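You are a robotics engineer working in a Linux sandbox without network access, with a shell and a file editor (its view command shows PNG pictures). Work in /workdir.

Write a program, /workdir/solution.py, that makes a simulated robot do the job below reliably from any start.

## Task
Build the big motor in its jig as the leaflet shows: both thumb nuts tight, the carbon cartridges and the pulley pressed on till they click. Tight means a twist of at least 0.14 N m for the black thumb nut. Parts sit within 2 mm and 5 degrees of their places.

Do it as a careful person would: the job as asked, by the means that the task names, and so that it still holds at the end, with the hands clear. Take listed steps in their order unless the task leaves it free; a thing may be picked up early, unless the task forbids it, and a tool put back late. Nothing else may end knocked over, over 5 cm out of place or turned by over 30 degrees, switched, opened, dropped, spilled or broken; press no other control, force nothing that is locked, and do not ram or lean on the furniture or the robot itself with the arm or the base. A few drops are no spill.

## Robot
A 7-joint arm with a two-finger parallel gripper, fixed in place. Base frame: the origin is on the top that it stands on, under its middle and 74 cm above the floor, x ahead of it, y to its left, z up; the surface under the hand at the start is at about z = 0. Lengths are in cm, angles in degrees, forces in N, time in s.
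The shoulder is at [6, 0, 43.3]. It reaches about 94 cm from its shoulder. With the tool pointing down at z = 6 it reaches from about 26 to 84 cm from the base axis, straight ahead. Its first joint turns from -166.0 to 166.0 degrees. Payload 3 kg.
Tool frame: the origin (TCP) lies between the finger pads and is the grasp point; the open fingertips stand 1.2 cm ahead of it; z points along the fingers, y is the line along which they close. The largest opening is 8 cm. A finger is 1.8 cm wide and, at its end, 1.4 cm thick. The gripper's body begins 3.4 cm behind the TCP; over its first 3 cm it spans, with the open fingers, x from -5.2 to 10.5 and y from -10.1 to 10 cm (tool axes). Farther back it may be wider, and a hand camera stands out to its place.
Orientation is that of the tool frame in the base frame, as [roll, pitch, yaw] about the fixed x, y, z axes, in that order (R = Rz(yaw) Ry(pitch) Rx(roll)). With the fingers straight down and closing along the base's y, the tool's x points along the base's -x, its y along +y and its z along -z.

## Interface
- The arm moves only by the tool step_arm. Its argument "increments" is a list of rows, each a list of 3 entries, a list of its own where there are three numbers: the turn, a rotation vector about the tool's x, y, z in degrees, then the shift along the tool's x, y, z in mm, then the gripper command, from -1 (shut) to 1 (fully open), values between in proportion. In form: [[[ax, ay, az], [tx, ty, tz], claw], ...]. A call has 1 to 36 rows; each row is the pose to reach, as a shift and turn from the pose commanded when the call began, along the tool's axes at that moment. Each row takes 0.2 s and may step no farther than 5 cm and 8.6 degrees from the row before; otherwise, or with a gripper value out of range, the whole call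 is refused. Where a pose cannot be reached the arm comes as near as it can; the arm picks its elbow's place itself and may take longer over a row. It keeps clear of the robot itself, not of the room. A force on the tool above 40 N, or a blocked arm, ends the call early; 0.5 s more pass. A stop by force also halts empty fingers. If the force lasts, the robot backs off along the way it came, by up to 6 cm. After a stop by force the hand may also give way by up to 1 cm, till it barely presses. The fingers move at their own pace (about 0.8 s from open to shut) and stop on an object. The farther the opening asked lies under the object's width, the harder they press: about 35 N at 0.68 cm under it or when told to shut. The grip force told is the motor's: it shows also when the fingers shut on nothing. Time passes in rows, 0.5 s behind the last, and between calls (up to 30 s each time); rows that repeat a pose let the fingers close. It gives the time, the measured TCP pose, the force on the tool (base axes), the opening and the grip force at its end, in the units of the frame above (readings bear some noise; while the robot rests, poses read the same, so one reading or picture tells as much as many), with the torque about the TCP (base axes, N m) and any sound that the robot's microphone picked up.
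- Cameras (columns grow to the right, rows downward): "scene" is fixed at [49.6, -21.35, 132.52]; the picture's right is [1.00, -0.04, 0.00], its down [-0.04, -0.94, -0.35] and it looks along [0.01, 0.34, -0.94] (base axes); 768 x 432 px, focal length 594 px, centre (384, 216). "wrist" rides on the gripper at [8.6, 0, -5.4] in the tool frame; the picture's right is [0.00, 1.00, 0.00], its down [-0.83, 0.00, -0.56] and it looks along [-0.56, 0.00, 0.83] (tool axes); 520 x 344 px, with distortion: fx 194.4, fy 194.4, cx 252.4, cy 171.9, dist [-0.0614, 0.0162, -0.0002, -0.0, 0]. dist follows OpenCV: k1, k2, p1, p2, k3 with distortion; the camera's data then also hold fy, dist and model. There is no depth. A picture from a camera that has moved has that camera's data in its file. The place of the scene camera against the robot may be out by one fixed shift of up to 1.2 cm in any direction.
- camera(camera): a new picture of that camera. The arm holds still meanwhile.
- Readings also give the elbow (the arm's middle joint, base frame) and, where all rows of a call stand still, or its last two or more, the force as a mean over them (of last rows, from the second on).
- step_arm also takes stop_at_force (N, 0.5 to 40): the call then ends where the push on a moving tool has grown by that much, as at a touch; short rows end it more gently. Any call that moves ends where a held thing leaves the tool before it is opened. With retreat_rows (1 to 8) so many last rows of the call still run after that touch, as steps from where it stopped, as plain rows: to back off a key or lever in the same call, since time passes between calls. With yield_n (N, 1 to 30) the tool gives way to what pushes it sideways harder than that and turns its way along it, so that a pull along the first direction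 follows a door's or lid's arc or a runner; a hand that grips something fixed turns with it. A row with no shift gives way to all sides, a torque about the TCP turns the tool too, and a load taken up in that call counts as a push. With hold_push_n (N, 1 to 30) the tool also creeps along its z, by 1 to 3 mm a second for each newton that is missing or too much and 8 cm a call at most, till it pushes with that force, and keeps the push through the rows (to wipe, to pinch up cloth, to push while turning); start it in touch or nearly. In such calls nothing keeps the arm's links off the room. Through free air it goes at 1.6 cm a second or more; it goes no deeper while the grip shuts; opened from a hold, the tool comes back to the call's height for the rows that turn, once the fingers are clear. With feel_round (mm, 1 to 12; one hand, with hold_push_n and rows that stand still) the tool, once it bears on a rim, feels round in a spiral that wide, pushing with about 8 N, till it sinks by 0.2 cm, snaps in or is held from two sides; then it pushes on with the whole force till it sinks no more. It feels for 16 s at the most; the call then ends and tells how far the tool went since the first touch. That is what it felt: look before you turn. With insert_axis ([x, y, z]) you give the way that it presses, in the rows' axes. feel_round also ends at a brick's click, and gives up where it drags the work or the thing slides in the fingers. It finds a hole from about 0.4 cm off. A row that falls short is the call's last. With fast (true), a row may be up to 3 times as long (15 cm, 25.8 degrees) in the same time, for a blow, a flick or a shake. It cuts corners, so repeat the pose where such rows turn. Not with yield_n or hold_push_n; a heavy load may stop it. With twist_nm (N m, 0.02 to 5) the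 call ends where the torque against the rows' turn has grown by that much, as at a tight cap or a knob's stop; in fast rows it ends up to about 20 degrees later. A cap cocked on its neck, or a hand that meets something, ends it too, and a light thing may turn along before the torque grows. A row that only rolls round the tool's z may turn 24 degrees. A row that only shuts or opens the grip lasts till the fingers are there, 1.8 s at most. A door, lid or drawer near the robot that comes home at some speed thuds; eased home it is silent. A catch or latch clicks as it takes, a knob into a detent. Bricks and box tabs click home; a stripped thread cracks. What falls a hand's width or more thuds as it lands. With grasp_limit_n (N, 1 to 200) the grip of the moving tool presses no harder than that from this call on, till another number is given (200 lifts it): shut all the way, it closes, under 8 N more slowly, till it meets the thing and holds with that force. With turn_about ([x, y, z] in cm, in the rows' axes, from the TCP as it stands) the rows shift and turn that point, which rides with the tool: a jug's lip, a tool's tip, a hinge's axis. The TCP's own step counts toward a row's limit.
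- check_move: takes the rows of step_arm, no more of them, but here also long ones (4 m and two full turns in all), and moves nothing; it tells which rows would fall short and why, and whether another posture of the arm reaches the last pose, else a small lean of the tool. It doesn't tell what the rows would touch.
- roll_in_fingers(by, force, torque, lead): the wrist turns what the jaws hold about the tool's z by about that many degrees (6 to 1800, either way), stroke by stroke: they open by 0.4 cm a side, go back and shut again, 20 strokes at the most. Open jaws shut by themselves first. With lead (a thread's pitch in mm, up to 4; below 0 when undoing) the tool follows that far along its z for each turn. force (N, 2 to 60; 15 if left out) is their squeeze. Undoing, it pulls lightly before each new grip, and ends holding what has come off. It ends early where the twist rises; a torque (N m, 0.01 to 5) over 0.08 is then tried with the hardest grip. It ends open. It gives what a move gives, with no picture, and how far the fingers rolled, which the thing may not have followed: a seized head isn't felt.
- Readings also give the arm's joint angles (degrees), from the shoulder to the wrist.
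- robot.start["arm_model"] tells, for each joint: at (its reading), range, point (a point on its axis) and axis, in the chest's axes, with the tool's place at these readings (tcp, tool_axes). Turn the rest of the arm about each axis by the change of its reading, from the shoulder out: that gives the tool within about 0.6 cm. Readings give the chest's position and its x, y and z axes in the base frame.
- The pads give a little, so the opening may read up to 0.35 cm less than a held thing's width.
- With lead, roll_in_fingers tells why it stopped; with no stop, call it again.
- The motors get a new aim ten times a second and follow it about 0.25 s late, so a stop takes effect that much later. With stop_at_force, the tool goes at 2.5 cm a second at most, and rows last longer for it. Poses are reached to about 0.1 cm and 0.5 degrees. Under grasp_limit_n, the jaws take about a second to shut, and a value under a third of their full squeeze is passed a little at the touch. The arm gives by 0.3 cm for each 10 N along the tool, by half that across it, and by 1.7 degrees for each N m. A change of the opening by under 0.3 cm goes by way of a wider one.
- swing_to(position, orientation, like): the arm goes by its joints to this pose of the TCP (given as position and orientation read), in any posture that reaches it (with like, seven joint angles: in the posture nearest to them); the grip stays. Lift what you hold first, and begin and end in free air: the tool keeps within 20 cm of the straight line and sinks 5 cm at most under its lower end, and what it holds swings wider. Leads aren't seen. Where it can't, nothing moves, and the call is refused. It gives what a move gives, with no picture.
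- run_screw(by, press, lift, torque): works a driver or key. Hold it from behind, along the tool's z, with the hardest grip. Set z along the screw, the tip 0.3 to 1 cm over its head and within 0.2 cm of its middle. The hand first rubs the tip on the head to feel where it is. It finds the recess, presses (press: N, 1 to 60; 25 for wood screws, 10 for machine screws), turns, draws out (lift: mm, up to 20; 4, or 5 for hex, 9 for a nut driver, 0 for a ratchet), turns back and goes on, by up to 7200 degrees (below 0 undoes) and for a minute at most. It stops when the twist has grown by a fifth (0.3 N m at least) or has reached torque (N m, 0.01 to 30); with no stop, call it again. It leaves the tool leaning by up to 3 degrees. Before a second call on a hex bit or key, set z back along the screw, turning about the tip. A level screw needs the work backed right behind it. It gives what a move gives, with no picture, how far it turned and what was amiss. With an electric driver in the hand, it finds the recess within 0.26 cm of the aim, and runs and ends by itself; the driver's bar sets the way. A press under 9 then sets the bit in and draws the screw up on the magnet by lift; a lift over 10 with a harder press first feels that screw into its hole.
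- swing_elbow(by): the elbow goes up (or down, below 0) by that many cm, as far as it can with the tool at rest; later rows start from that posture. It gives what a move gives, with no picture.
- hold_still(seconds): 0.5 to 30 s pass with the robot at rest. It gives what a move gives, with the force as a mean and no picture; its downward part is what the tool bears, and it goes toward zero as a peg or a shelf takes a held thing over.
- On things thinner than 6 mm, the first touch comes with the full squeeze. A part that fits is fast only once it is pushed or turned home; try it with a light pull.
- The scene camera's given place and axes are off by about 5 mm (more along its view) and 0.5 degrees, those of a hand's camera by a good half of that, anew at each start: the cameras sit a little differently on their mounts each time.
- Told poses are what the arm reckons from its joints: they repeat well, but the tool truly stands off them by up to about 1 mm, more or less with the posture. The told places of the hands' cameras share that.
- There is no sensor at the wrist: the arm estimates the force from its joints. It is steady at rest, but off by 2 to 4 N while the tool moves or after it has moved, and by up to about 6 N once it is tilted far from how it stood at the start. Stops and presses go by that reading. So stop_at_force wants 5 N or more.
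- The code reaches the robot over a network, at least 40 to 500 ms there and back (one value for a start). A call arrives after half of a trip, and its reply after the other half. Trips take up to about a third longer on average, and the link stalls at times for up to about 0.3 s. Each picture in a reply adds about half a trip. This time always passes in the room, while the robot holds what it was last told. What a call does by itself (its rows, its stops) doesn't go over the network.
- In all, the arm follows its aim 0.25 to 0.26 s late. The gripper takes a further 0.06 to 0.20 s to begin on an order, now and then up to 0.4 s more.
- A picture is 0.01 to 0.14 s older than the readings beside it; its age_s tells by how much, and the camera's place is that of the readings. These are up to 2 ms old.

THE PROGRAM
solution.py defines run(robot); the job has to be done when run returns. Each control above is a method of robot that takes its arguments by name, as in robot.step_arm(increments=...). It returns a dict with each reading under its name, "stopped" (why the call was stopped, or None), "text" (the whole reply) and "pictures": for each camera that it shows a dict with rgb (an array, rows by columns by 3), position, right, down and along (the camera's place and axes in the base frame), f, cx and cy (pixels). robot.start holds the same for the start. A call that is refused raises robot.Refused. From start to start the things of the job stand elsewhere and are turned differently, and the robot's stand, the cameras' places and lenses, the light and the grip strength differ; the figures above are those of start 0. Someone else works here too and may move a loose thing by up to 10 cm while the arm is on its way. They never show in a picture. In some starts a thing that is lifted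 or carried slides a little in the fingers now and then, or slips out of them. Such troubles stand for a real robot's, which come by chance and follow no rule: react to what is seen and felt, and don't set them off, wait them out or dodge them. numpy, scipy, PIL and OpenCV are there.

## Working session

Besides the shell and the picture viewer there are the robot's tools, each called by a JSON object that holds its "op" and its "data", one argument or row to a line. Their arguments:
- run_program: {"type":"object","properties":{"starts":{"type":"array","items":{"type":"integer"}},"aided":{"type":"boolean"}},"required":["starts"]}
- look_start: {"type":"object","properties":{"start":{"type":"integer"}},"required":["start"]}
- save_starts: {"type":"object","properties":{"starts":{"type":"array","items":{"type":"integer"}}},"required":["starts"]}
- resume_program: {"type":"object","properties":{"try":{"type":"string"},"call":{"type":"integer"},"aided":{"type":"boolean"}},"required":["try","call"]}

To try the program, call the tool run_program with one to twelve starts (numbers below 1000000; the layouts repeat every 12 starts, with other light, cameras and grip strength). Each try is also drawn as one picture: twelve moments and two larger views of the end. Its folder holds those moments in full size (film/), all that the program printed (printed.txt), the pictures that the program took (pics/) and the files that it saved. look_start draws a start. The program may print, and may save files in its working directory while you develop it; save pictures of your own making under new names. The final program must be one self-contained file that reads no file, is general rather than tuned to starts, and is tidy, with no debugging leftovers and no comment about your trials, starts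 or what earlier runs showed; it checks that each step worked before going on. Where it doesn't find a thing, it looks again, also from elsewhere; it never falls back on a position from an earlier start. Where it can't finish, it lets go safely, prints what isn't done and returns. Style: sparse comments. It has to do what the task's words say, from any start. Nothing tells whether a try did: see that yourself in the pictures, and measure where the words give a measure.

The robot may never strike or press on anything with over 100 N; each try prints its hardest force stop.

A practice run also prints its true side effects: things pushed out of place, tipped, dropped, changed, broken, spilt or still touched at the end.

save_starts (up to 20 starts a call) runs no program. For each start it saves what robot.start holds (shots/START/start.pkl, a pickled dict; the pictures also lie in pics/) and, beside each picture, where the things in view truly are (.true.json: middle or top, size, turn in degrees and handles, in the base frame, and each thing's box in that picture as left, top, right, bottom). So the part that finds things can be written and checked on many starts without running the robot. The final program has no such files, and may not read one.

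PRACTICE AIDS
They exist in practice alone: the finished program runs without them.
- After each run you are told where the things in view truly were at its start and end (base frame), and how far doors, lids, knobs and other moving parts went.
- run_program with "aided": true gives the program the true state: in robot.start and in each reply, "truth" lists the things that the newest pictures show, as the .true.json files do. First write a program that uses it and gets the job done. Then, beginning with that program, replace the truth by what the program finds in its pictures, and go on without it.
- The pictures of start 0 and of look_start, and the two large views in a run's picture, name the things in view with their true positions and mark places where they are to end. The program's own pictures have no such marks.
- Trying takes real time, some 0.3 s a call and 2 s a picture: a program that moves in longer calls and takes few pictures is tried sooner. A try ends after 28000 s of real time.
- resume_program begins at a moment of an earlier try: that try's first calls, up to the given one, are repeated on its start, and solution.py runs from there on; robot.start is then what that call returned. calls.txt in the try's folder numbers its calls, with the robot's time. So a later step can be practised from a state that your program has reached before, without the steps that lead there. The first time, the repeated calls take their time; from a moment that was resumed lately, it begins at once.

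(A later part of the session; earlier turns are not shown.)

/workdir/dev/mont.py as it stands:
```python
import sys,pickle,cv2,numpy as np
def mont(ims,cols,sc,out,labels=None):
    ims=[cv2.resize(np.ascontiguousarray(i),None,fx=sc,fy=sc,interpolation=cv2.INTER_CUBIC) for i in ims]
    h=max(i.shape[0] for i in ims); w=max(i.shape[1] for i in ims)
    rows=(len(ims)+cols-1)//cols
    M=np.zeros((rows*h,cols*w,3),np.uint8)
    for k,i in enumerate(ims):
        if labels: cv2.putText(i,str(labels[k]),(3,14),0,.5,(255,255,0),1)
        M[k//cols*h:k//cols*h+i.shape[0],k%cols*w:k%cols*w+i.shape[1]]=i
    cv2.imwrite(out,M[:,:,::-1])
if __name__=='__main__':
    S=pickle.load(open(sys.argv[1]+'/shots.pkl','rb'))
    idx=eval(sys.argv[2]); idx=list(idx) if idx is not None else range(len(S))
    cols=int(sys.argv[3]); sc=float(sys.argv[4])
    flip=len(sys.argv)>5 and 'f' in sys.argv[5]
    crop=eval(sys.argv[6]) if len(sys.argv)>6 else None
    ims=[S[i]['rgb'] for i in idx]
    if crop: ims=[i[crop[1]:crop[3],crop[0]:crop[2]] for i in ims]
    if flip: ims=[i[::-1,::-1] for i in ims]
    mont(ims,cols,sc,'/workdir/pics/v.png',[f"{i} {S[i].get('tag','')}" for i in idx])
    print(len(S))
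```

```bash
cd /workdir; sed -n 330,650p src/h_build.py
```

```text
        arm.settle(self.tool(entry + .2))

    def is_down(self, slack):
        self.sight()
        note('  down?', self.height() - self.short, slack)  #dev
        return self.height() < self.short + slack

    def insert(self, slack):
        """Lower the part; where it catches, rub it round in small circles until it goes on."""
        arm, bottom = self.arm, self.short or -.3
        arm.feel(self.tool(bottom), 7, .2)
        for _ in range(4):
            caught = self.height()
            note('  stop', caught - self.short, arm.force)  #dev
            if caught < self.short + slack:
                break
            for radius, begin in itertools.product((.07, .14, .21), (0, 120, 240)):
                centre = self.tool(caught - .2)
                arm.follow([centre.moved(rot(Z * (begin + k)) @ X * radius) for k in (0, 40, 80, 120)])
                if self.height() < caught - .13:
                    break
            else:
                break
            note('  rubbed', radius, begin)  #dev
            arm.resync()
            arm.feel(arm.aim.moved(Z * (bottom - self.height())), 7, .2)
        return self.is_down(slack)

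    def press(self, thing, opening, force):
        """Press on the part's top with the fingertips."""
        arm, top = self.arm, self.goal(Z * thing.shape.height) - self.offset
        goal = upright_hand(arm, top + Z * 1.2, opening, thing)
        arm.shift(Z * max(0., top[2] + 2.3 - arm.tool.p[2]), step=.5)
        if arm.aim.gap(goal)[1] > 4:
            arm.withdraw()
            arm.fingers(opening + 1)
            arm.travel(goal.moved(Z * 3))
        arm.go(goal.moved(Z * 1.1), step=.5)
        arm.fingers(opening)
        arm.settle(goal.moved(Z * .9))
        arm.feel(goal.moved(-Z * (.2 + force / 30)), force, .1)
        note('  press', arm.tool.p - goal.p, arm.force)  #dev
        arm.shift(Z * .9, step=.5)
        arm.resync()
        arm.fingers(opening + 1)


class Tightening:
    """Runs a thumb nut down its rod in strokes and draws it tight."""
    PITCH, RUN, SWING, STROKE, TWIST = .08, .5, 50., 102., .2

    def __init__(self, name, x):
        self.name, self.x = name, x

    def do(self, builder):
        arm, jig = builder.arm, builder.room.jig
        nut = min((k for k in builder.room.parts if k.fitted and k.kind is NUT),
                  key=lambda k: norm(k.pose.p - jig((self.x, 0, 10))))
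        yaw = min((jig.yaw, jig.yaw + 180), key=lambda k: abs(arm.kinematics.polar(Pose(jig.p, pointing(k)))[5] - 45))

        def hand(turn, lift=0.):
            rise = max(0., nut.pose.p[2] - builder.room.jig.p[2] - NUT_SEAT)
            return Pose(jig((self.x, 0, NUT_SEAT + 1.8 + rise + lift)), pointing(yaw - turn))

        arm.opening = 3.
        arm.travel(hand(0, 3.5))
        jig = builder.lookout.anchor(arm.look())
        arm.go(hand(-self.SWING, 3.5))
        arm.settle(hand(-self.SWING, 1.2))
        arm.reach(hand(-self.SWING))
        arm.settle(hand(-self.SWING))
        for _ in range(18):
            self.spin(arm, yaw)
            nut.pose = nut.pose.moved(-Z * 3 * self.STROKE / 360 * self.PITCH)
            arm.resync(.5)
            arm.go(hand(-self.SWING))
            if nut.pose.p[2] < builder.room.jig.p[2] + NUT_SEAT - .03 and self.draw_tight(arm, hand):
                break
        else:
            raise Trouble("the thumb nut doesn't come tight")
        nut.pose = builder.room.jig @ at(self.x, 0, NUT_SEAT)
        arm.withdraw()

    def spin(self, arm, yaw):
        """Three light strokes; a nut that is down just slips in the fingers."""
        turns, rows = np.linspace(-self.SWING, self.STROKE - self.SWING, 6), []
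        for opening, way in ((1.7, turns), (2.7, turns[::-1])) * 3:
            arm.opening = opening
            rows += [arm.row(Pose(arm.aim.p, pointing(yaw - k))) for k in way]
        reply = arm.read(arm.robot.step_arm(increments=rows, grasp_limit_n=200))
        if reply["stopped"]:
            arm.resync()
            raise Trouble("the fingers met something at the thumb nut")

    def draw_tight(self, arm, hand):
        """One firm stroke. The nut is tight if it stands, prises the pads apart with its corners and resists the twist."""
        def twist(turn):
            arm.go(Pose(arm.aim.p, hand(turn).R), hold=1)
            return arm.reply["ft_torque"][2]

        arm.settle(hand(-self.SWING))
        idle = np.mean([twist(k) for k in (-46, -42, -38, -34)])
        arm.fingers(0, 33.)
        widths, twists, tight = [arm.width], [], False
        for turn in range(-28, 57, 6) if arm.width > 1.5 else ():
            twists.append(twist(turn) - idle)
            widths.append(arm.width)
            tight = arm.width > min(widths) + .04 and np.mean(twists[-3:]) > self.TWIST
            if tight:
                break
        note('  tight', tight, idle, np.array(twists), np.array(widths))  #dev
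        arm.fingers(2.7)
        arm.resync(.5)
        if not tight:
            arm.go(hand(-self.SWING))
        return tight


SHAFT_TOP, NUT_SEAT = 12.97, 9.4
STEPS = [BearingStep("lower bearing", BEARING, at(z=2.9), 3.3, 20, .2),
         PoleStep("blue pole piece", BLUE_POLE, at(z=2.8, yaw=180), 3.3, 15),
         PoleStep("red pole piece", RED_POLE, at(z=2.8), 3.3, 15),
         Step("armature", ARMATURE, at(z=2.05), 5., 50),
         Step("spacer", SPACER, at(z=7.8), SHAFT_TOP, 30, early=4.),
         Step("housing", HOUSING, at(z=2.4), 7.8, 25, .7),
         Step("end plate", PLATE, at(z=8.4), ROD_TOP, 25),
         BearingStep("upper bearing", BEARING, at(z=9.4), SHAFT_TOP, 20, .2),
         Step("first thumb nut", NUT, at(-ROD_X, 0, NUT_SEAT + Tightening.RUN), ROD_TOP, 30),
         Step("second thumb nut", NUT, at(ROD_X, 0, NUT_SEAT + Tightening.RUN), ROD_TOP, 30),
         Tightening("first thumb nut tight", -ROD_X),
         Tightening("second thumb nut tight", ROD_X),
         ClickStep("first carbon cartridge", CARTRIDGE, at(0, 2.04, 7.8), 9.4, 30, early=.6),
         ClickStep("second carbon cartridge", CARTRIDGE, at(0, -2.04, 7.8), 9.4, 30, early=.6),
         Step("impeller", IMPELLER, at(z=10.1), SHAFT_TOP, 30, early=1.8),
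         ClickStep("pulley", PULLEY, at(z=11.9), SHAFT_TOP, 30, early=.4)]


# ---------------------------------------------------------------- the whole job

class Builder:
    SIDES = (105, -15, 45, 150, -60, 75)

    def __init__(self, robot):
        self.room = Room()
        self.arm = Arm(robot, self.room)
        self.lookout, self.failures = Lookout(self.arm), 0

    def options(self, thing, step):
        """Where the part could be taken next, the most welcome first, and whether that is its place in the motor."""
        arm, upright = self.arm, [k for k in thing.kind.stands if k[2, 2] > .9]
        yield step.site(arm, thing, True), True
        for rest in upright if thing.moves < 4 else []:
            yield from ((k, False) for k in stages(arm, thing, rest))
        yield step.site(arm, thing, False), True
        others = [k for k in thing.kind.rests if not any(np.allclose(k, stand) for stand in thing.kind.stands)]
        for rest in thing.kind.stands[len(upright):] + [k for k in others[::-1] if k[2, 2] < .9]:
            yield from ((k, False) for k in stages(arm, thing, rest))

    def plan(self, thing, step):
        here = Site(self.arm, thing, thing.kind.stances(thing.pose))
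        for site, final in self.options(thing, step):
            stances = choose(here, site)
            if stances:
                note(' plan', final, 'w', stances[0].grasp.hold.width, 'ov', stances[0].grasp.overlap, *[x for k in stances for x in ('lean', angle(k.tool.axis, -Z) * np.sign(k.tool.R[2, 0]), k.cost)], stances[1].pose.p)  #dev
                return *stances, site, final
        raise Trouble(f"the {thing.kind.name} can't be gripped where it is")

    def hover(self, thing, stance):
        """Where the hand waits before it goes in."""
        rise = max(2.5, thing.pose(thing.shape.hull)[:, 2].max() - stance.tool.p[2] + 2)
        return stance.tool.moved(stance.way * min(rise / stance.way[2], max(rise, 6.5)))

    def size_up(self, thing):
        """Close views of a part: one if it plainly stands upright, else from several sides. None if it is gone."""
        azimuth, views = self.arm.kinematics.polar(thing.pose)[0], []
        for count, pitch in enumerate((15, -10, -10)):
            view = self.lookout.see(thing.middle, 16, azimuth + self.SIDES[(self.failures + count) % 6], pitch)
            if view and all(view[0].camera.gap(k.camera)[0] > 3 for k in views):
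                views += view
                if not self.lookout.examine(thing, views):
                    return None
                if thing.share > (.45 if count else .5) and thing.kind.lies(thing.pose) and not self.room.raises(thing):
                    if count or abs(thing.pose.axis[2]) > .99 and not self.failures:
                        break
        return views

    def approach(self, thing, step):
        """Look at the part from the side and from where the hand waits; gives the plan, or None if it is gone."""
        arm, views = self.arm, self.size_up(thing)
        for _ in range(0 if views is None else 3):
            begin, end, site, final = self.plan(thing, step)
            arm.opening = min(8., begin.opening + 1.5 * (begin.way[2] > .9))
            arm.travel(self.hover(thing, begin))
            if not self.lookout.examine(thing, views + [arm.look()]):
                return None
            planned, begin.pose = begin.pose, thing.kind.nearest(thing.pose, begin.pose)
            if planned.gap(begin.pose)[0] < .35 and planned.gap(begin.pose)[1] < 6:
                return begin, end, site, final
        return None

    def pick(self, thing, stance):
        arm, width = self.arm, stance.grasp.hold.width
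        thing.pose, arm.opening = stance.pose, stance.opening
        hover = self.hover(thing, stance)
        arm.go(hover, hold=2)
        try:
            arm.reach(stance.tool)
            if abs(arm.tool.p - stance.tool.p).max() > .1:
                arm.settle(stance.tool)
            arm.fingers(0, thing.kind.squeeze)
            note(' grip', arm.tool.p - stance.tool.p, arm.width, width, arm.force)  #dev
            if not width - .45 < arm.width < width + .3:
                raise Trouble(f"the fingers missed the {thing.kind.name}")
        except Trouble:
            arm.fingers(stance.opening)
            arm.go(hover, step=1.)
            raise
        arm.take(thing)
        arm.carry(arm.aim.moved(hover.p - stance.tool.p), step=1.5)

    def put_down(self, stance, site):
        arm, thing = self.arm, self.room.held
        above = stance.way * min(3 / stance.way[2], 6.5)
        arm.travel(stance.pose.moved(above) @ arm.in_hand.inv())
        self.lookout.check_grip(arm.look())
        grasp = Grasp(arm.in_hand.inv(), stance.grasp.hold, stance.grasp.overlap)
        if grasp.pose.gap(stance.grasp.pose)[1] > 5:
            stance = site.stance(grasp) or Stance(stance.tool @ arm.in_hand, grasp, stance.opening, stance.way, 0)
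            above = stance.way * min(3 / stance.way[2], 6.5)
            arm.travel(stance.pose.moved(above) @ arm.in_hand.inv())
        goal = stance.pose @ arm.in_hand.inv()
        arm.go(goal.moved(.25 * above), step=1.)
        arm.feel(goal.moved(-Z * .5), 5, .1)
        note(' put', arm.tool.p - goal.p, arm.force)  #dev
        arm.resync()
        thing.pose, thing.moves = arm.load().pose, thing.moves + 1
        arm.let_go(stance.opening)
        arm.shift(self.hover(thing, stance).p - stance.tool.p, step=1.)

    def fetch(self, step):
        """Take the part in a grip that suits its place, putting it down on the way where that is needed."""
        thing = None
        for _ in range(12):
            if thing not in self.room.parts or thing.doubtful:
                thing = self.lookout.find(step.kind)
            try:
                plan = self.approach(thing, step)
                if plan:
                    begin, end, site, final = plan
                    self.pick(thing, begin)
                    self.failures = 0
                    if final:
                        return thing, site, end
                    self.put_down(end, site)
                    continue
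            except Trouble:
                self.failures, thing.misses = self.failures + 1, thing.misses + 1
                raise
            self.failures, thing.misses = self.failures + 1, thing.misses + 1
        raise Trouble(f"the {step.kind.name} couldn't be picked up")

    def recover(self):
        """Get the hand empty and clear after something went wrong."""
        arm, thing, self.room.held = self.arm, self.room.held, None
        arm.resync()
        arm.go(arm.aim, hold=4)
        if thing and arm.width < arm.held_width / 2:
            self.lookout.forget(thing, arm.tool.p)
        else:
            self.room.held = thing
        arm.withdraw()
        if self.room.held:
            grasp = Grasp(arm.in_hand.inv(), Hold(0, 1, arm.width + .1), 1.)
            for site in (site for rest in thing.kind.stands for site in stages(arm, thing, rest)):
                stance = site.stance(grasp)
                if stance:
                    return self.put_down(stance, site)
            spot = free_spots(arm, thing)[0]
            pose = thing.kind.resting(arm.load().pose.R, spot[:2], self.room.floor(spot))
            self.put_down(Stance(pose, grasp, min(8., arm.width + 1.2), Z, 0), Site(arm, thing, [pose]))

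    def make_safe(self):
        for _ in range(3):
            try:
                return self.recover()
            except Exception as trouble:
                note('TROUBLE clearing', repr(trouble), '' if isinstance(trouble, Trouble) else traceback.format_exc()[-700:])  #dev
                print(f"While clearing the hand: {trouble}.")

    def attempt(self, step):
        for _ in range(6):
            try:
                mark(self, step)  #dev
                step.do(self)
                return True
            except Exception as trouble:
                print(f"{step.name}: {trouble}.")
                if not isinstance(trouble, Trouble): note('CRASH', traceback.format_exc()[-900:])  #dev
                note('TROUBLE', trouble, self.arm.reply['t'], tail(self.arm.reply), self.arm.reply['joint angles'])  #dev
                self.make_safe()
                if isinstance(trouble, Lost):
                    break
        return False


def run(robot):
    builder, to_do = Builder(robot), list(STEPS)
    try:
        builder.lookout.survey(views=builder.lookout.find_jig())
        while to_do and builder.attempt(to_do[0]):
            to_do.pop(0)
    except (Trouble, robot.Refused) as trouble:
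        print(f"Stopped: {trouble}.")
        builder.make_safe()
    print("Not done: " + ", ".join(k.name for k in to_do) if to_do else "The motor is built.")
```

```bash
cd /workdir; cat src/f_arm.py
```

```text
# ---------------------------------------------------------------- the arm

DOWN = np.diag([-1., 1., -1.])
CEILING, SWING_HEIGHT = 14.8, 36.


def pointing(yaw, pitch=0.):
    """Tool axes, fingers down. The camera looks toward `yaw`; a positive pitch raises the camera's side."""
    return rot(Z * yaw) @ DOWN @ rot(Y * pitch)


def floats(v):
    return [float(k) for k in v]


class Trouble(Exception):
    pass


class Lost(Trouble):
    pass


class Kinematics:
    REST = np.array([0., 10., 0., 110., 0., 60., -45.])
    ELBOW = (30., 170.)

    def __init__(self, start):
        model, chest = start["arm_model"], np.array(start["chest position"])
        self.zero, self.range = np.array(model["at"]), np.array(model["range"])
        self.points, self.axes = np.array(model["point"]) + chest, unit(model["axis"])
        self.tool = Pose(model["tcp"] + chest, Rotation.from_euler("xyz", start["orientation"], True).as_matrix())
        self.shoulder, self.solved = self.points[1], {}
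        self.longest, self.shortest = (norm(self.forward(np.r_[self.REST[:3], k, self.REST[4:]])[1][5] - self.shoulder)
                                       for k in self.ELBOW)
        wrist = self.tool.local(self.points[5])
        self.wrist_back, self.wrist_side = -wrist[2], norm(wrist[:2])

    def forward(self, q):
        R, p, points, axes = np.eye(3), np.zeros(3), np.zeros((7, 3)), np.zeros((7, 3))
        for k in range(7):
            points[k], axes[k] = R @ self.points[k] + p, R @ self.axes[k]
            turn = rot(axes[k] * (q[k] - self.zero[k]))
            R, p = turn @ R, points[k] + turn @ (p - points[k])
        return Pose(p, R) @ self.tool, points, axes

    def slack(self, p, axis):
        """How much farther the arm could stretch or fold with the tool at p."""
        arm = p - self.wrist_back * axis - self.shoulder
        along = np.sum(arm * axis, -1)
        span = np.hypot(along, np.sqrt(np.sum(arm * arm, -1) - along ** 2) - self.wrist_side)
        return np.minimum(self.longest - span, span - self.shortest)

    def eased(self, pose):
        """The pose, leant just enough that the arm has slack."""
        side = unit(np.cross(Z, pose.p - self.shoulder)) * (1 if norm(pose.p - self.shoulder) < 60 else -1)
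        leant = (pose.turned(side * k) for k in range(0, 50, 2))
        return next((k for k in leant if self.slack(k.p, k.axis) > 0), pose)

    def polar(self, pose):
        """Azimuth and radius about the shoulder, height, lean, and the twist within the last joint's span."""
        out = pose.p - self.shoulder
        R = rot(Z * -heading(out)) @ pose.R
        lean = turn_onto(-Z, R[:, 2])
        twist = wrap(heading(-(lean.T @ R)[:, 0]) - 45) + 45
        return np.array([heading(out), norm(out[:2]), pose.p[2], *rotvec(lean)[:2], twist])

    def from_polar(self, v):
        turn = rot(Z * v[0])
        return Pose(self.shoulder * (1, 1, 0) + turn @ (v[1], 0, v[2]), turn @ rot((*v[3:5], 0)) @ pointing(v[5]))

    def solve(self, goal, margin=6.):
        key = (*np.round(goal.p), *np.round(goal.R[:, 1:] * 25).flat)
        if key not in self.solved:
            self.solved[key] = self.descend(goal, margin) if self.slack(goal.p, goal.axis) > 0 else None
        return self.solved[key]

    def descend(self, goal, margin):
        azimuth, *_, twist = self.polar(goal)
        q, ease = self.REST + [azimuth, 0, 0, 0, 0, 0, 45 - twist], np.array([1, 1, .5, 1, 1, 1, 1])
        lo, hi = self.range[:, 0] + margin, self.range[:, 1] - margin
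        lo[3], hi[3] = self.ELBOW
        for _ in range(30):
            q = np.clip(q, lo, hi)
            pose, points, axes = self.forward(q)
            error = np.r_[goal.p - pose.p, 20 * np.radians(rotvec(goal.R @ pose.R.T))]
            if norm(error) < .1:
                return q
            J = np.vstack([np.cross(axes, pose.p - points).T, 20 * axes.T]) * ease
            for _ in range(2):
                step = J.T @ np.linalg.solve(J @ J.T + (1 + .5 * norm(error)) * np.eye(6), error)
                J = J * ~(((q <= lo) & (step < 0)) | ((q >= hi) & (step > 0)))
            step = np.degrees(step) * ease
            if np.abs(step).max() < .02:
                break
            q = q + step * min(1, 25 / np.abs(step).max())
        return None


class Arm:
    def __init__(self, robot, room):
        self.robot, self.room, self.kinematics = robot, room, Kinematics(robot.start)
        self.clicks, self.in_hand, self.held_width = 0, None, 0.
        self.read(robot.start)
        self.aim, self.opening, self.squeeze = self.tool, self.width, 15.
        camera = robot.start["pictures"]["wrist"]
        axes = Rotation.from_matrix(np.column_stack([camera[k] for k in ("right", "down", "along")])).as_matrix()
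        self.lens = self.tool.inv() @ Pose(camera["position"], axes)

    def read(self, reply):
        self.reply = reply
        self.tool = Pose(reply["position"], Rotation.from_euler("xyz", reply["orientation"], True).as_matrix())
        self.width, self.force = reply["grip_width"], np.array(reply["wrist_force"])
        self.clicks += any(k in str(reply.get("heard")) for k in ("snap", "click"))
        return reply

    def row(self, pose):
        step = self.aim.inv() @ pose
        return [floats(rotvec(step.R)), floats(step.p * 10), float(np.clip(self.opening / 4 - 1, -1, 1))]

    def rows(self, poses, step=4., turn=8.):
        path, last = [], self.aim
        for pose in poses:
            far, round_ = last.gap(pose)
            rolls = far < 1e-3 and angle(last.axis, pose.axis) < .01
            n = max(1, int(np.ceil(max(far / step, round_ / (turn * (2.5 if rolls else 1))) - 1e-6)))
            path += [last.toward(pose, (k + 1) / n) for k in range(n)]
            last = pose
        return path

    def follow(self, poses, step=4., turn=8., hold=0, **options):
        """Go through the poses in rows; tells why the arm stopped short, or None."""
        path = self.rows(poses, step, turn) + [poses[-1]] * hold
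        for k in range(0, len(path), 36):
            rows, begin = path[k:k + 36], self.aim
            reply = self.read(self.robot.step_arm(increments=[self.row(p) for p in rows],
                                                  grasp_limit_n=self.squeeze, **options))
            short = "out of reach" in reply["text"] and "out of reach"
            self.aim, way = rows[-1], rows[-1].p - begin.p
            if "row's line" in reply["text"] and len(poses) == 1 and norm(way) > 1e-3:
                self.aim = begin.toward(rows[-1], (self.tool.p - begin.p) @ way / (way @ way))
            elif reply["stopped"] or short or "commanded pose" in reply["text"] or "hold_push_n" in options:
                self.aim = self.tool
            if self.room.held and not self.opening and (self.width < self.held_width / 2 or "left the" in str(reply["stopped"])):
                raise Trouble(f"the {self.room.held.kind.name} slipped out of the fingers")
            if reply["stopped"] or short:
                return reply["stopped"] or short
        return None

    def go(self, pose, **options):
        return self.follow([pose], **options)

    def shift(self, by, **options):
        return self.go(self.aim.moved(by), **options)

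    def fingers(self, opening, squeeze=None):
        self.opening, self.squeeze = opening, squeeze or self.squeeze
        self.go(self.aim, hold=0 if opening else 2)

    def feel(self, pose, force, step):
        """Go toward the pose until the push has grown by this force."""
        return self.go(pose, step=step, stop_at_force=force)

    def reach(self, pose):
        """Go to a pose near things, stopping at a touch."""
        for _ in range(2):
            self.go(pose, step=.5, stop_at_force=8, hold=1)
            if norm(self.tool.p - pose.p) < .3:
                return
            self.resync()
        raise Trouble("the hand met something on its way")

    def settle(self, pose):
        for _ in range(3):
            stop = self.go(pose, step=.5, hold=1, stop_at_force=12)
            error = self.tool.p - pose.p
            if stop or norm(error * (1, 1, .35)) < .04:
                return
            self.aim = self.aim.moved(.8 * error)

    def carry(self, pose, **options):
        stop = self.go(pose, **options)
        if stop:
            raise Trouble(f"the arm was stopped ({stop})")

    def take(self, thing):
        self.room.held, self.in_hand, self.held_width = thing, self.tool.inv() @ thing.pose, self.width
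        thing.misses = 0

    def load(self):
        return Thing(self.room.held.shape, self.tool @ self.in_hand)

    def let_go(self, opening):
        self.room.held = None
        self.fingers(opening)
        self.go(self.aim)

    def withdraw(self):
        """Rise clear of everything, and open the fingers if they are empty."""
        high = self.overhead(self.aim)
        self.shift(Z * min(2.5, high.p[2] - self.aim.p[2]), step=1.)
        self.follow(self.shaft(self.aim, high) + [high])
        if not self.room.held:
            self.opening = 8.
        self.go(self.aim, hold=1)

    def look(self):
        picture = self.robot.camera(camera="wrist")["pictures"]["wrist"]
        return View(picture, self.tool, self.width, self.lens)

    def overhead(self, pose, ceiling=CEILING):
        """The pose, raised until the hand and what it holds are above everything."""
        corners = [finger_corners(8), BODY_CORNERS] + ([self.in_hand(self.room.held.shape.hull)] if self.room.held else [])
        raised = pose
        for _ in range(2):
            rise = max(0., ceiling - raised(np.vstack(corners))[:, 2].min())
            raised = self.kinematics.eased(Pose(raised.p + Z * rise, pose.R))
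        return raised

    def shaft(self, low, high):
        """The way straight up between two poses, without them."""
        shares = np.arange(2, high.p[2] - low.p[2] - 1, 2) / max(high.p[2] - low.p[2], 1)
        path = [self.kinematics.eased(Pose(low.p + k * (high.p - low.p), low.R)) for k in shares]
        return path if low.gap(high)[1] > .1 else []

    def arch(self, begin, end):
        a, b = self.kinematics.polar(begin), self.kinematics.polar(end)
        sweep = np.radians(abs(b[0] - a[0])) * max(a[1], b[1])
        length, turn = np.hypot(sweep, norm(b[1:3] - a[1:3])), abs(b[0] - a[0] + b[5] - a[5]) + norm(b[3:5] - a[3:5])
        n = int(max(length / 4, turn / 7.5)) + 1
        bulge = min(max(0., 32 - (a[1] + b[1]) / 2), sweep / 2)
        return [self.kinematics.from_polar(a + s * (b - a) + np.eye(6)[1] * bulge * 4 * s * (1 - s))
                for s in np.arange(1, n + 1) / n]

    def leeway(self, path):
        middle = np.mean([k.p for k in path], 0)
        obstacles = Obstacles(self.room, middle, 20 + max(norm(k.p - middle) for k in path))
        width, held = max(self.width, self.opening), self.room.held
        gaps = [min(obstacles.ground(k, width), *obstacles.gaps(k, width)) for k in path]
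        if held:
            poses = [k @ self.in_hand for k in path]
            corners = [k(held.shape.hull) for k in poses]
            gaps = np.min([gaps, [obstacles.room_for(held.shape, k) for k in poses],
                           [(k[:, 2] - self.room.floor(k, 1)).min() for k in corners]], 0)
        return np.array(gaps)

    def route(self, goal):
        direct = [self.kinematics.eased(k) for k in self.arch(self.aim, goal)]
        if self.aim.gap(goal)[0] < 15 and self.leeway(self.rows(direct, 1, 4)).min() > 1.7:
            return direct
        for ceiling in (CEILING, CEILING + 6, CEILING + 14):
            begin, end = self.overhead(self.aim, ceiling), self.overhead(goal, ceiling)
            above = [self.overhead(k, ceiling) for k in self.arch(begin, end)]
            if self.leeway(above).min() > 1:
                break
        return (self.shaft(self.aim, begin) + [begin] * (begin.gap(self.aim)[0] > .05) + above
                + self.shaft(goal, end)[::-1] + [goal] * (end.gap(goal)[0] > 0))

    def travel(self, goal, exact=True):
        for again in range(3):
            if again == 2 or self.wound() and (again or not self.room.held):
                self.unwind()
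            stop = self.follow(self.route(goal), step=4.8, turn=8.4, hold=1)
            shift, turn = self.tool.gap(goal)
            if stop and stop != "out of reach":
                break
            if shift < .7 and turn < 3:
                return self.resync(.5)
            note('  short', shift, turn, tail(self.reply), self.reply['joint angles'])  #dev
            self.resync()
            if not exact and shift < 8:
                return self.go(self.aim, hold=1)
        raise Trouble(f"the arm didn't get there ({stop or 'it fell short'})")

    def wound(self):
        return bool((np.abs(self.reply["joint angles"])[[2, 4]] > (72, 115)).any())

    def unwind(self):
        """Rise high, at last by the shoulder alone, and swing the joints back into their usual posture."""
        opening = self.opening
        self.withdraw()
        self.opening = opening
        self.resync()
        joints, kinematics, path = np.array(self.reply["joint angles"]), self.kinematics, [self.tool]
        error = kinematics.forward(joints)[0].inv() @ self.tool
        while path[-1].p[2] < SWING_HEIGHT and len(path) < 30:
            joints[1] -= 2
            path.append(kinematics.forward(joints)[0] @ error)
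        self.follow(path[::3] + path[-1:], hold=1)
        goal = kinematics.from_polar([kinematics.polar(self.tool)[0], 44, SWING_HEIGHT, 0, 0, 45])
        if self.tool.p[2] > SWING_HEIGHT - 6:
            with contextlib.suppress(self.robot.Refused):
                angles = Rotation.from_matrix(goal.R).as_euler("xyz", True)
                self.read(self.robot.swing_to(position=floats(goal.p), orientation=floats(angles),
                                              like=floats(kinematics.descend(goal, 6))))
        note('  swung', joints, self.reply['joint angles'], self.tool.gap(goal), tail(self.reply))  #dev
        self.resync()

    def resync(self, share=1.):
        """Rows count from the commanded pose, which isn't told: in free air it is near the measured one."""
        self.aim = self.aim.toward(self.tool, share)

    def vantage(self, target, distance, yaw, pitch):
        """A free and reachable pose, as near to the wish as can be, from which the camera sees the target."""
        obstacles = Obstacles(self.room, target, 45)
        changes = itertools.product((0, 20, -20, 45, -45, 70, -70, 100, -100, 140, -140, 180), (0, 12, -15, -30, -45, -60),
                                    (0, 3, 6, 10))
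        for turn, tip, back in sorted(changes, key=lambda k: abs(k[0]) / 25 + abs(k[1]) / 12 + k[2] / 3):
            R = pointing(yaw + turn, pitch + tip)
            pose = Pose(target - R @ (self.lens.p + (distance + back) * self.lens.axis), R)
            if (self.kinematics.slack(pose.p, pose.axis) > 3 and obstacles.ground(pose, 8) > 1.7
                    and min(obstacles.gaps(pose, 8, Z * np.arange(0, 10, 2)[:, None])) > 1.5
                    and not STAND.hides(target[None], pose(self.lens.p), .5)[0]
                    and self.kinematics.solve(pose) is not None and self.reaches(pose)):
                return pose
        return None

    def reaches(self, pose):
        path = self.arch(self.aim, self.overhead(pose))
        rows = path[::-1][::max(4, len(path) // 8)][::-1] + [pose]
        return "fall short" not in self.robot.check_move(increments=[self.row(k) for k in rows])["text"]
```

```bash
cd /workdir; for s in 72 73 74 75 76 77 78 79 80 81 82 83; do echo "== $s"; grep -n -E "TROUBLE|STOPPED|CRASH" runs/025_start$s/log.txt | cut -c1-230; done
```

```text
== 72
122:TROUBLE the red pole piece doesn't go in 470.60 stopped in row 7: the force on the tool changed by as much as was asked; the commanded pose now lies on the row's line, as far along as the tool got [-14.7, 48.0, 40.9, 128.0, -6
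171:TROUBLE the red pole piece doesn't go in 627.40 stopped in row 6: the force on the tool changed by as much as was asked; the commanded pose now lies on the row's line, as far along as the tool got [-13.8, 48.0, 39.2, 128.1, -6
218:TROUBLE the red pole piece doesn't go in 779.90 stopped in row 6: the force on the tool changed by as much as was asked; the commanded pose now lies on the row's line, as far along as the tool got [-12.7, 46.7, 38.3, 128.6, -6
265:TROUBLE the red pole piece doesn't go in 931.30 stopped in row 4: the force on the tool changed by as much as was asked; the commanded pose now lies on the row's line, as far along as the tool got [-9.6, 45.4, 35.2, 128.9, -68
316:TROUBLE the red pole piece doesn't go in 1084.70 stopped in row 4: the force on the tool changed by as much as was asked; the commanded pose now lies on the row's line, as far along as the tool got [-9.6, 45.4, 35.2, 128.7, -6
366:TROUBLE the red pole piece doesn't go in 1243.40 stopped in row 4: the force on the tool changed by as much as was asked; the commanded pose now lies on the row's line, as far along as the tool got [-10.1, 45.3, 35.9, 128.8, -
== 73
43:   STOPPED stopped in row 20: the held thing left the tool; the commanded pose is now the measured one #25
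44:TROUBLE the blue pole piece slipped out of the fingers 219.40 stopped in row 20: the held thing left the tool; the commanded pose is now the measured one [46.3, 35.4, -12.5, 109.2, -7.4, 68.0, -20.6] #25
52:TROUBLE the blue pole piece can't be gripped where it is 251.40  [12.0, 25.8, 2.6, 151.5, 15.8, 12.2, -169.4] #30
57:TROUBLE the blue pole piece can't be gripped where it is 299.80  [32.7, 26.8, -5.5, 153.3, 59.0, 4.0, -31.4] #32
62:TROUBLE the blue pole piece can't be gripped where it is 387.10  [24.7, 21.7, -7.2, 153.2, 81.4, 12.1, -152.5] #42
67:TROUBLE the blue pole piece can't be gripped where it is 467.80  [9.4, 25.9, 6.0, 152.2, 35.3, 9.5, -159.9] #52
72:TROUBLE the blue pole piece can't be gripped where it is 547.80  [9.4, 25.5, -0.3, 157.9, -21.9, -1.3, 31.2] #62
== 74
27:   STOPPED stopped in row 7: the held thing left the tool; the commanded pose is now the measured one #19
28:TROUBLE the ball bearing slipped out of the fingers 145.70 stopped in row 7: the held thing left the tool; the commanded pose is now the measured one [38.6, 26.8, -21.4, 130.2, 21.8, 26.0, -39.9] #19
== 75
84:TROUBLE the blue pole piece doesn't go in 315.10 stopped in row 5: the force on the tool changed by as much as was asked; the commanded pose now lies on the row's line, as far along as the tool got [20.2, 35.8, 2.3, 134.8, 4.6,
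190:   STOPPED stopped in row 8: the held thing left the tool; the commanded pose is now the measured one #67
191:TROUBLE the motor housing slipped out of the fingers 695.00 stopped in row 8: the held thing left the tool; the commanded pose is now the measured one [-37.0, 33.2, 64.9, 135.1, -48.8, 40.7, -4.3] #67
245:TROUBLE the end plate doesn't go in 936.50  [-6.2, 32.5, 24.5, 133.0, -95.2, 20.2, 108.1] #86
== 76
102:TROUBLE the red pole piece doesn't go in 341.60 stopped in row 6: the force on the tool changed by as much as was asked; the commanded pose now lies on the row's line, as far along as the tool got [8.7, 38.3, 12.8, 129.3, -34.
163:   STOPPED heard: thud | stopped in row 13: the held thing left the tool; the commanded pose is now the measured one #60
164:TROUBLE the motor housing slipped out of the fingers 535.90 heard: thud | stopped in row 13: the held thing left the tool; the commanded pose is now the measured one [-34.6, 20.8, 56.2, 138.4, -30.7, 41.3, -0.8] #60
== 77
111:   STOPPED stopped in row 1: the held thing left the tool; the commanded pose is now the measured one #48
112:TROUBLE the motor housing slipped out of the fingers 504.00 stopped in row 1: the held thing left the tool; the commanded pose is now the measured one [32.0, 26.9, 23.8, 147.5, -54.1, 12.9, -3.6] #48
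120:   STOPPED stopped in row 7: the held thing left the tool; the commanded pose is now the measured one #52
121:TROUBLE the motor housing slipped out of the fingers 548.00 stopped in row 7: the held thing left the tool; the commanded pose is now the measured one [-2.7, 10.2, 58.5, 150.7, -20.4, 25.5, -31.4] #52
179:TROUBLE the end plate doesn't go in 822.30  [30.8, 36.2, -7.1, 128.8, -41.1, 2.7, 66.1] #71
== 78
47:   STOPPED stops so far: 1, the hardest at 40 N | stopped in row 17: the force on the tool passed its limit at 40 N (the readings are from after the stop); the commanded pose is now the measured one #27
== 79
== 80
169:   STOPPED stopped in row 7: the held thing left the tool; the commanded pose is now the measured one #80
170:TROUBLE the motor housing slipped out of the fingers 742.20 stopped in row 7: the held thing left the tool; the commanded pose is now the measured one [-50.3, -0.7, 56.1, 159.1, 2.5, 21.0, -41.3] #80
== 81
== 82
== 83
106:TROUBLE the red pole piece doesn't go in 388.90 stopped in row 4: the force on the tool changed by as much as was asked; the commanded pose now lies on the row's line, as far along as the tool got [-12.5, 42.5, 27.6, 126.6, -3
156:   STOPPED heard: thud | stopped in row 9: the held thing left the tool; the commanded pose is now the measured one #56
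157:TROUBLE the brass spacer slipped out of the fingers 583.10 heard: thud | stopped in row 9: the held thing left the tool; the commanded pose is now the measured one [-25.0, 11.6, 74.3, 165.0, -31.9, 24.3, -87.4] #56
```

```bash
cd /workdir; cat dev/cases.py | head -80; cat dev/rl.py | head -80
```

```text
"""test sets from aided recordings"""
import sys; sys.path.insert(0,'/workdir/dev')
from rl import *
RUNS=[r.split('/')[-1] for p in ('022_*','023_*','025_*','026_*','027_*','028_*') for r in sorted(glob.glob('/workdir/runs/'+p)) if not r.endswith(('023_start60','023_start68'))]
def exams(run):
    V=rec(run); log=open(folder(run)+'/log.txt').read().split('\n'); out=[]; prev=None
    for line in log:
        if line.startswith(' grip'): prev=None
        if not line.startswith(' exam'): continue
        i=int(line.split('#')[-1]); v=V[i]; kind=[s for s in STEPS if s.name==v.tag][0].kind; room=room_at(v)
        cam=v.camera; off=lambda p: angle(p-cam.p,cam.axis)
        ts=room.loose(kind)
        if not ts: continue
        t=min(ts,key=lambda t:off(t.middle)); us=[u for u in v.raw['truth'] if NAMES.get(u['name']) is kind and norm(u['centre']-t.middle)<2.5]
        if not us: prev=None; continue
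        u=min(us,key=lambda u:norm(u['centre']-t.middle))
        views=(prev[0] if prev and norm(np.subtract(prev[1]['centre'],u['centre']))<.15 else [])+[v]
        prev=(views,u); out.append((i,views[-4:],room,t,u))
    return out
def error(kind,pose,u):
    d=pose(kind.shape.middle)-u['centre']; tilt=angle(pose.axis,Z); dt=abs(tilt-u['tilt'])
    if kind.reversible: dt=min(dt,abs(180-tilt-u['tilt']))
    dy=0
    if kind.turns and min(u['tilt'],180-u['tilt'])<5:
        dy=wrap(heading(pose.R[:,1])-90-u['yaw'],180)
    return d,dt,dy
def case(run,i): return next(c for c in exams(run) if c[0]==i)
def true_pose(kind,u,like):
    R=like.R if abs(u['tilt']-angle(like.axis,Z))<3 and 5<u['tilt']<175 else rot(Z*u['yaw'])@rot(Y*u['tilt'])
    if kind.turns and min(u['tilt'],180-u['tilt'])<5: R=min((rot(Z*(u['yaw']+k)) for k in (0,180)),key=lambda R:angle(R[:,1],like.R[:,1]))
    return Pose(u['centre']-R@kind.shape.middle,R)
def helds(run):
    V=rec(run); out=[]; n=0
    for line in open(folder(run)+'/log.txt').read().split('\n'):
        if line.startswith(' grip'): n=0
        if not line.startswith(' inhand'): continue
        v=V[int(line.split('#')[-1])]; a=Still(v); t=a.room.held; m=a.load().middle
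        us=[u for u in v.raw['truth'] if NAMES.get(u['name']) is t.kind and norm(u['centre']-m)<3]
        if us: out.append((v,n,min(us,key=lambda u:norm(u['centre']-m))))
        n+=1
    return out
# replay helpers: from rl import *
import glob,pickle,sys,os
for f in sorted(glob.glob('/workdir/src/*.py'))+['/workdir/dev/tail.py']:
    exec(compile(open(f).read(),f,'exec'))
sys.path.insert(0,'/workdir/dev')
from mont import mont
def note(*a): print(*map(fmt,a))
def record(*a): pass
def folder(run): return sorted(glob.glob(f'/workdir/runs/{run}*'))[-1]
def rec(run):
    V={}
    with open(folder(run)+'/rec.pkl','rb') as f:
        while True:
            try: a=pickle.load(f)
            except Exception: break
            if a[0]=='shot':
                s=a[2]; T=Pose(s['p'],s['R']); v=View(s,T,s['w'],T.inv()@Pose(s['position'],np.column_stack([s[k] for k in ('right','down','along')]))@Pose(*s['state'].get('mount',((0,0,0),)))); v.raw=s; v.tag=s['tag']; v.fits=[]; v.n=a[1]; V[a[1]]=v
            elif a[0]=='fit': V[a[1]].fits.append((KINDS[a[2]].shape,Pose(*a[3:])))
            elif a[0]=='jig': V[a[1]].fits.append((BELL,Pose(*a[2:])))
    return V
def room_at(v):
    room=Room(); restore(room,v.raw['state']); return room
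class Still(Arm):
    def __init__(s,v):
        st=v.raw['state']; s.room=room_at(v); s.kinematics=Kinematics(pickle.load(open('/workdir/shots/2/start.pkl','rb')))
        s.tool,s.width,s.aim,s.opening,s.lens=v.tool,v.width,Pose(*st['aim']),st['opening'],Pose(*st['lens']); s.in_hand=st['in_hand'] and Pose(*st['in_hand']); s.look=lambda:v
    def reaches(s,p): return True
def overlay(v,items,half=70,sc=3.5,centre=None,flip=True,margin=.12,others=()):
    uvs=[seen_edges(v,sh,po,others,spacing=2.5,margin=margin)[1] for sh,po in items]
    c=v.project(items[0][1](items[0][0].middle) if centre is None else centre)
    o=np.round(c-half).astype(int)
    im=cv2.warpAffine(v.rgb,np.array([[1/sc,0,o[0]],[0,1/sc,o[1]]],float),(int(2*half*sc),)*2,flags=cv2.INTER_CUBIC|cv2.WARP_INVERSE_MAP).clip(0,255)
    im=(255*(im/255)**.75).astype(np.uint8)
    for uv,col in zip(uvs,[(0,255,0),(0,255,255),(255,0,255),(255,255,0)]*9):
        for p in uv: cv2.circle(im,tuple(np.round((p-o)*sc*16).astype(int).tolist()),16,col,-1,cv2.LINE_AA,4)
    return np.ascontiguousarray(im[::-1,::-1]) if flip else im
def show(V,idx,cols=3,half=70,sc=3,dz=2.,draw=True,parts=False,centre=None):
    ims=[]
    for i in idx:
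        v=V[i]; items=list(v.fits)+([(t.shape,t.pose) for t in room_at(v).things() if t.kind] if parts else [])
        ims.append(overlay(v,items if draw else [],half,sc,v.tool(Z*dz) if centre is None else centre) if half else v.rgb[::-1,::-1])
    mont(ims,cols,1 if half else sc,'/workdir/pics/v.png',[f'{i} {V[i].tag}' for i in idx])
```

```bash
cd /workdir; sed -n 40,175p runs/025_start72/log.txt | cut -c1-170
```

```text
  study 0.75 0.72 0.76 0.73 False 2 #25
 exam [0.01 -0.03 0.04] tilt 0.34 q 0.74 h 0.75 0.76 174 last [0.00 -0.00 0.00] #25
 grip [0.04 -0.01 0.07] 0.74 0.77 [0.70 -3.20 -0.20] #25
 inhand 1.35 0.88 [-0.02 0.02 -0.02] [0.16 0.17 2.19] w 0.74 #26
 anchor [0.01 0.01 0.01] -0.09 #26
 inhand 1.25 0.74 [0.00 0.01 -0.00] [-0.04 -0.04 -0.18] w 0.74 #27
 anchor [-0.00 0.04 -0.04] -0.02 #27
  slide 0.10 0.37 0.37 #27
  slide 0 0.37 0.34 #27
  slide -0.08 0.37 0.33 #27
  slide -0.16 0.37 0.33 #27
  slide -0.24 0.37 0.32 #27
 inhand 1.19 0.77 [-0.01 0.00 -0.02] [0.21 -0.60 -0.26] w 0.74 #28
 anchor [-0.03 0.05 -0.02] -0.12 #28
  down? 0.37 0.12 #28
 inhand 1.28 0.76 [0.01 -0.02 0.00] [0.37 0.13 0.25] w 0.74 #29
 anchor [-0.01 0.06 -0.03] -0.09 #29
  slide 0.10 0.39 0.38 #29
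  slide 0 0.39 0.39 #29
  slide -0.08 0.39 0.38 #29
  slide -0.16 0.39 0.35 #29
  slide -0.24 0.39 0.35 #29
 inhand 1.25 0.85 [-0.01 -0.00 -0.01] [0.23 -0.12 -0.12] w 0.74 #30
 anchor [-0.02 0.04 -0.03] -0.06 #30
  down? 0.26 0.12 #30
 inhand 1.27 0.74 [-0.01 -0.00 -0.00] [0.29 -0.24 0.49] w 0.74 #31
 anchor [-0.07 0.03 -0.04] 0.02 #31
  slide 0.10 0.39 0.39 #31
  slide 0 0.39 0.38 #31
  slide -0.08 0.39 0.23 #31
 inhand 1.22 0.81 [0.01 0.00 -0.00] [-0.30 0.00 0.30] w 0.74 #32
 anchor [-0.06 0.04 -0.02] -0.01 #32
  down? 0.12 0.12 #32
 verify 110 [0.00 0.05 0.04] 0.69 [-0.05 0.06 0.23] 0.70 [0.00 0.06 0.83] 0.51 q [0.47 0.43] #33
  TRUE [0.07 0.10 0.05] 1.00 0 #33
STEP 2 red pole piece call 198 t 329.40 cpu 60.20 MB 263 [21, 18, 9, 145, -4, 17, 56] #33
 exam [-0.12 -0.11 -0.00] tilt 0.10 q 0.86 h 0.78 0.78 111 last [-0.00 0.00 0.00] #34
 plan True w 0.77 ov 1.20 lean -0.10 0.06 lean 0.00 0.72 [46.04 25.49 2.75] #34
  study 0.77 0.69 0.79 0.70 False 2 #35
 exam [-0.03 0.05 0.11] tilt 0.25 q 0.78 h 0.77 0.82 162 last [-0.01 0.01 0.01] #35
 grip [0.01 -0.00 0.02] 0.77 0.77 [-1.10 -1.40 0.40] #35
 inhand 1.43 0.89 [0.01 0.04 0.41] [0.17 -0.04 1.60] w 0.77 #36
 anchor [-0.01 -0.00 0.01] -0.26 #36
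 inhand 1.48 0.90 [0.02 0.00 -0.01] [-0.01 0.16 0.19] w 0.77 #37
 anchor [0.00 -0.00 0.02] -0.10 #37
 inhand 1.36 0.84 [0.00 -0.01 -0.00] [0.24 -0.26 0.04] w 0.77 #38
 anchor [-0.04 0.02 -0.01] -0.16 #38
  slide 0.10 0.42 0.41 #38
  slide 0 0.42 0.42 #38
  slide -0.08 0.42 0.42 #38
  slide -0.16 0.42 0.24 #38
 inhand 1.30 0.84 [0.03 -0.01 -0.01] [0.43 0.62 -0.04] w 0.74 #39
 anchor [-0.08 0.05 0.06] -0.12 #39
  down? 0.20 0.12 #39
 inhand 1.36 0.83 [-0.02 0.00 -0.00] [0.02 -0.21 0.14] w 0.74 #40
 anchor [-0.09 0.06 0.03] -0.13 #40
  slide 0.10 0.49 0.48 #40
  slide 0 0.49 0.48 #40
  slide -0.08 0.49 0.47 #40
  slide -0.16 0.49 0.47 #40
  slide -0.24 0.49 0.46 #40
 inhand 1.30 0.83 [-0.02 -0.00 -0.00] [0.18 -0.44 -0.64] w 0.74 #41
 anchor [-0.01 0.02 0.02] -0.10 #41
  down? 0.45 0.12 #41
 inhand 1.34 0.86 [0.02 -0.01 -0.01] [0.58 0.39 0.01] w 0.74 #42
 anchor [-0.08 0.02 -0.03] -0.10 #42
  slide 0.10 0.47 0.45 #42
  slide 0 0.47 0.41 #42
  slide -0.08 0.47 0.41 #42
  slide -0.16 0.47 0.36 #42
 inhand 1.28 0.85 [0.03 -0.02 0.00] [0.03 0.29 0.66] w 0.74 #43
 anchor [-0.04 0.03 0.04] -0.13 #43
  down? 0.21 0.12 #43
 inhand 1.36 0.84 [-0.01 0.00 0.00] [-0.05 0.08 -0.01] w 0.74 #44
 anchor [-0.04 0.04 0.04] -0.20 #44
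  slide 0.10 0.53 0.53 #44
  slide 0 0.53 0.49 #44
  slide -0.08 0.53 0.49 #44
  slide -0.16 0.53 0.40 #44
 inhand 1.32 0.85 [-0.01 0.01 0.00] [-0.13 -0.16 -0.11] w 0.74 #45
 anchor [0.01 0.01 0.00] -0.13 #45
  down? 0.19 0.12 #45
TROUBLE the red pole piece doesn't go in 470.60 stopped in row 7: the force on the tool changed by as much as was asked; the commanded pose now lies on the row's line, as
 inhand 1.50 0.90 [0.00 0.00 -0.01] [0.14 -0.03 0.03] w 0.74 #46
 put [-0.03 -0.03 0.15] [-0.40 -2.80 -1.20] #46
STEP 2 red pole piece call 302 t 494.10 cpu 75.73 MB 263 [-13, 34, 16, 142, -53, 10, -9] #46
 exam [0.02 0.04 -0.13] tilt 0.24 q 0.81 h 0.79 0.79 109 last [0.00 -0.00 0.00] #47
 plan True w 0.77 ov 1.20 lean 0.24 0.01 lean 0.00 0.72 [46.04 25.49 2.75] #47
  study 0.79 0.73 0.79 0.73 False 2 #48
 exam [-0.03 -0.01 0.06] tilt 0.44 q 0.76 h 0.79 0.80 162 last [-0.01 0.00 0.00] #48
 grip [-0.02 -0.01 0.02] 0.77 0.77 [-1.20 -3.30 1.10] #48
 inhand 1.49 0.93 [-0.02 0.04 -0.01] [0.49 0.13 1.19] w 0.77 #49
 anchor [-0.08 0.04 -0.00] -0.16 #49
 inhand 1.41 0.85 [0.01 -0.00 -0.00] [0.11 0.09 0.34] w 0.77 #50
 anchor [-0.02 0.03 0.03] -0.27 #50
  slide 0.10 0.41 0.41 #50
  slide 0 0.41 0.41 #50
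  slide -0.08 0.41 0.42 #50
  slide -0.16 0.41 0.42 #50
  slide -0.24 0.41 0.41 #50
 inhand 1.26 0.84 [-0.02 0.02 -0.01] [0.03 -0.33 -0.70] w 0.77 #51
 anchor [0.01 0.03 0.01] -0.22 #51
  down? 0.14 0.12 #51
 inhand 1.38 0.87 [0.02 -0.01 -0.01] [0.32 0.26 0.16] w 0.77 #52
 anchor [-0.07 0.05 0.02] 0.17 #52
  slide 0.10 0.46 0.45 #52
  slide 0 0.46 0.45 #52
  slide -0.08 0.46 0.42 #52
  slide -0.16 0.46 0.38 #52
  slide -0.24 0.46 0.36 #52
 inhand 1.32 0.85 [0.01 0.00 -0.01] [-0.04 -0.22 -0.34] w 0.74 #53
 anchor [-0.06 0.04 0.03] -0.26 #53
  down? 0.17 0.12 #53
 inhand 1.37 0.85 [0.02 -0.01 -0.01] [0.08 0.02 -0.09] w 0.74 #54
 anchor [-0.01 0.01 0.01] -0.20 #54
  slide 0.10 0.46 0.45 #54
  slide 0 0.46 0.47 #54
  slide -0.08 0.46 0.32 #54
 inhand 1.33 0.84 [-0.02 0.01 -0.01] [-0.04 -0.12 -0.06] w 0.74 #55
 anchor [-0.01 0.01 0.02] -0.19 #55
  down? 0.18 0.12 #55
 inhand 1.43 0.87 [0.02 -0.01 -0.00] [0.05 0.61 0.15] w 0.74 #56
 anchor [-0.05 0.03 0.03] -0.29 #56
  slide 0.10 0.48 0.46 #56
  slide 0 0.48 0.46 #56
  slide -0.08 0.48 0.46 #56
  slide -0.16 0.48 0.48 #56
  slide -0.24 0.48 0.29 #56
 inhand 1.28 0.85 [0.00 0.01 -0.00] [-0.03 -0.69 -0.10] w 0.74 #57
 anchor [-0.00 0.05 0.01] 0.07 #57
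  down? 0.18 0.12 #57
TROUBLE the red pole piece doesn't go in 627.40 stopped in row 6: the force on the tool changed by as much as was asked; the commanded pose now lies on the row's line, as
 inhand 1.45 0.84 [-0.04 -0.00 -0.01] [0.15 0.45 -3.72] w 0.74 #58
 put [0.04 -0.13 0.17] [0.70 -3.90 1.10] #58
STEP 2 red pole piece call 405 t 650.80 cpu 90.63 MB 263 [-9, 34, 12, 142, -53, 8, -3] #58
 exam [0.04 0.05 -0.16] tilt 0.23 q 0.82 h 0.77 0.77 112 last [-0.00 -0.00 0.00] #59
```

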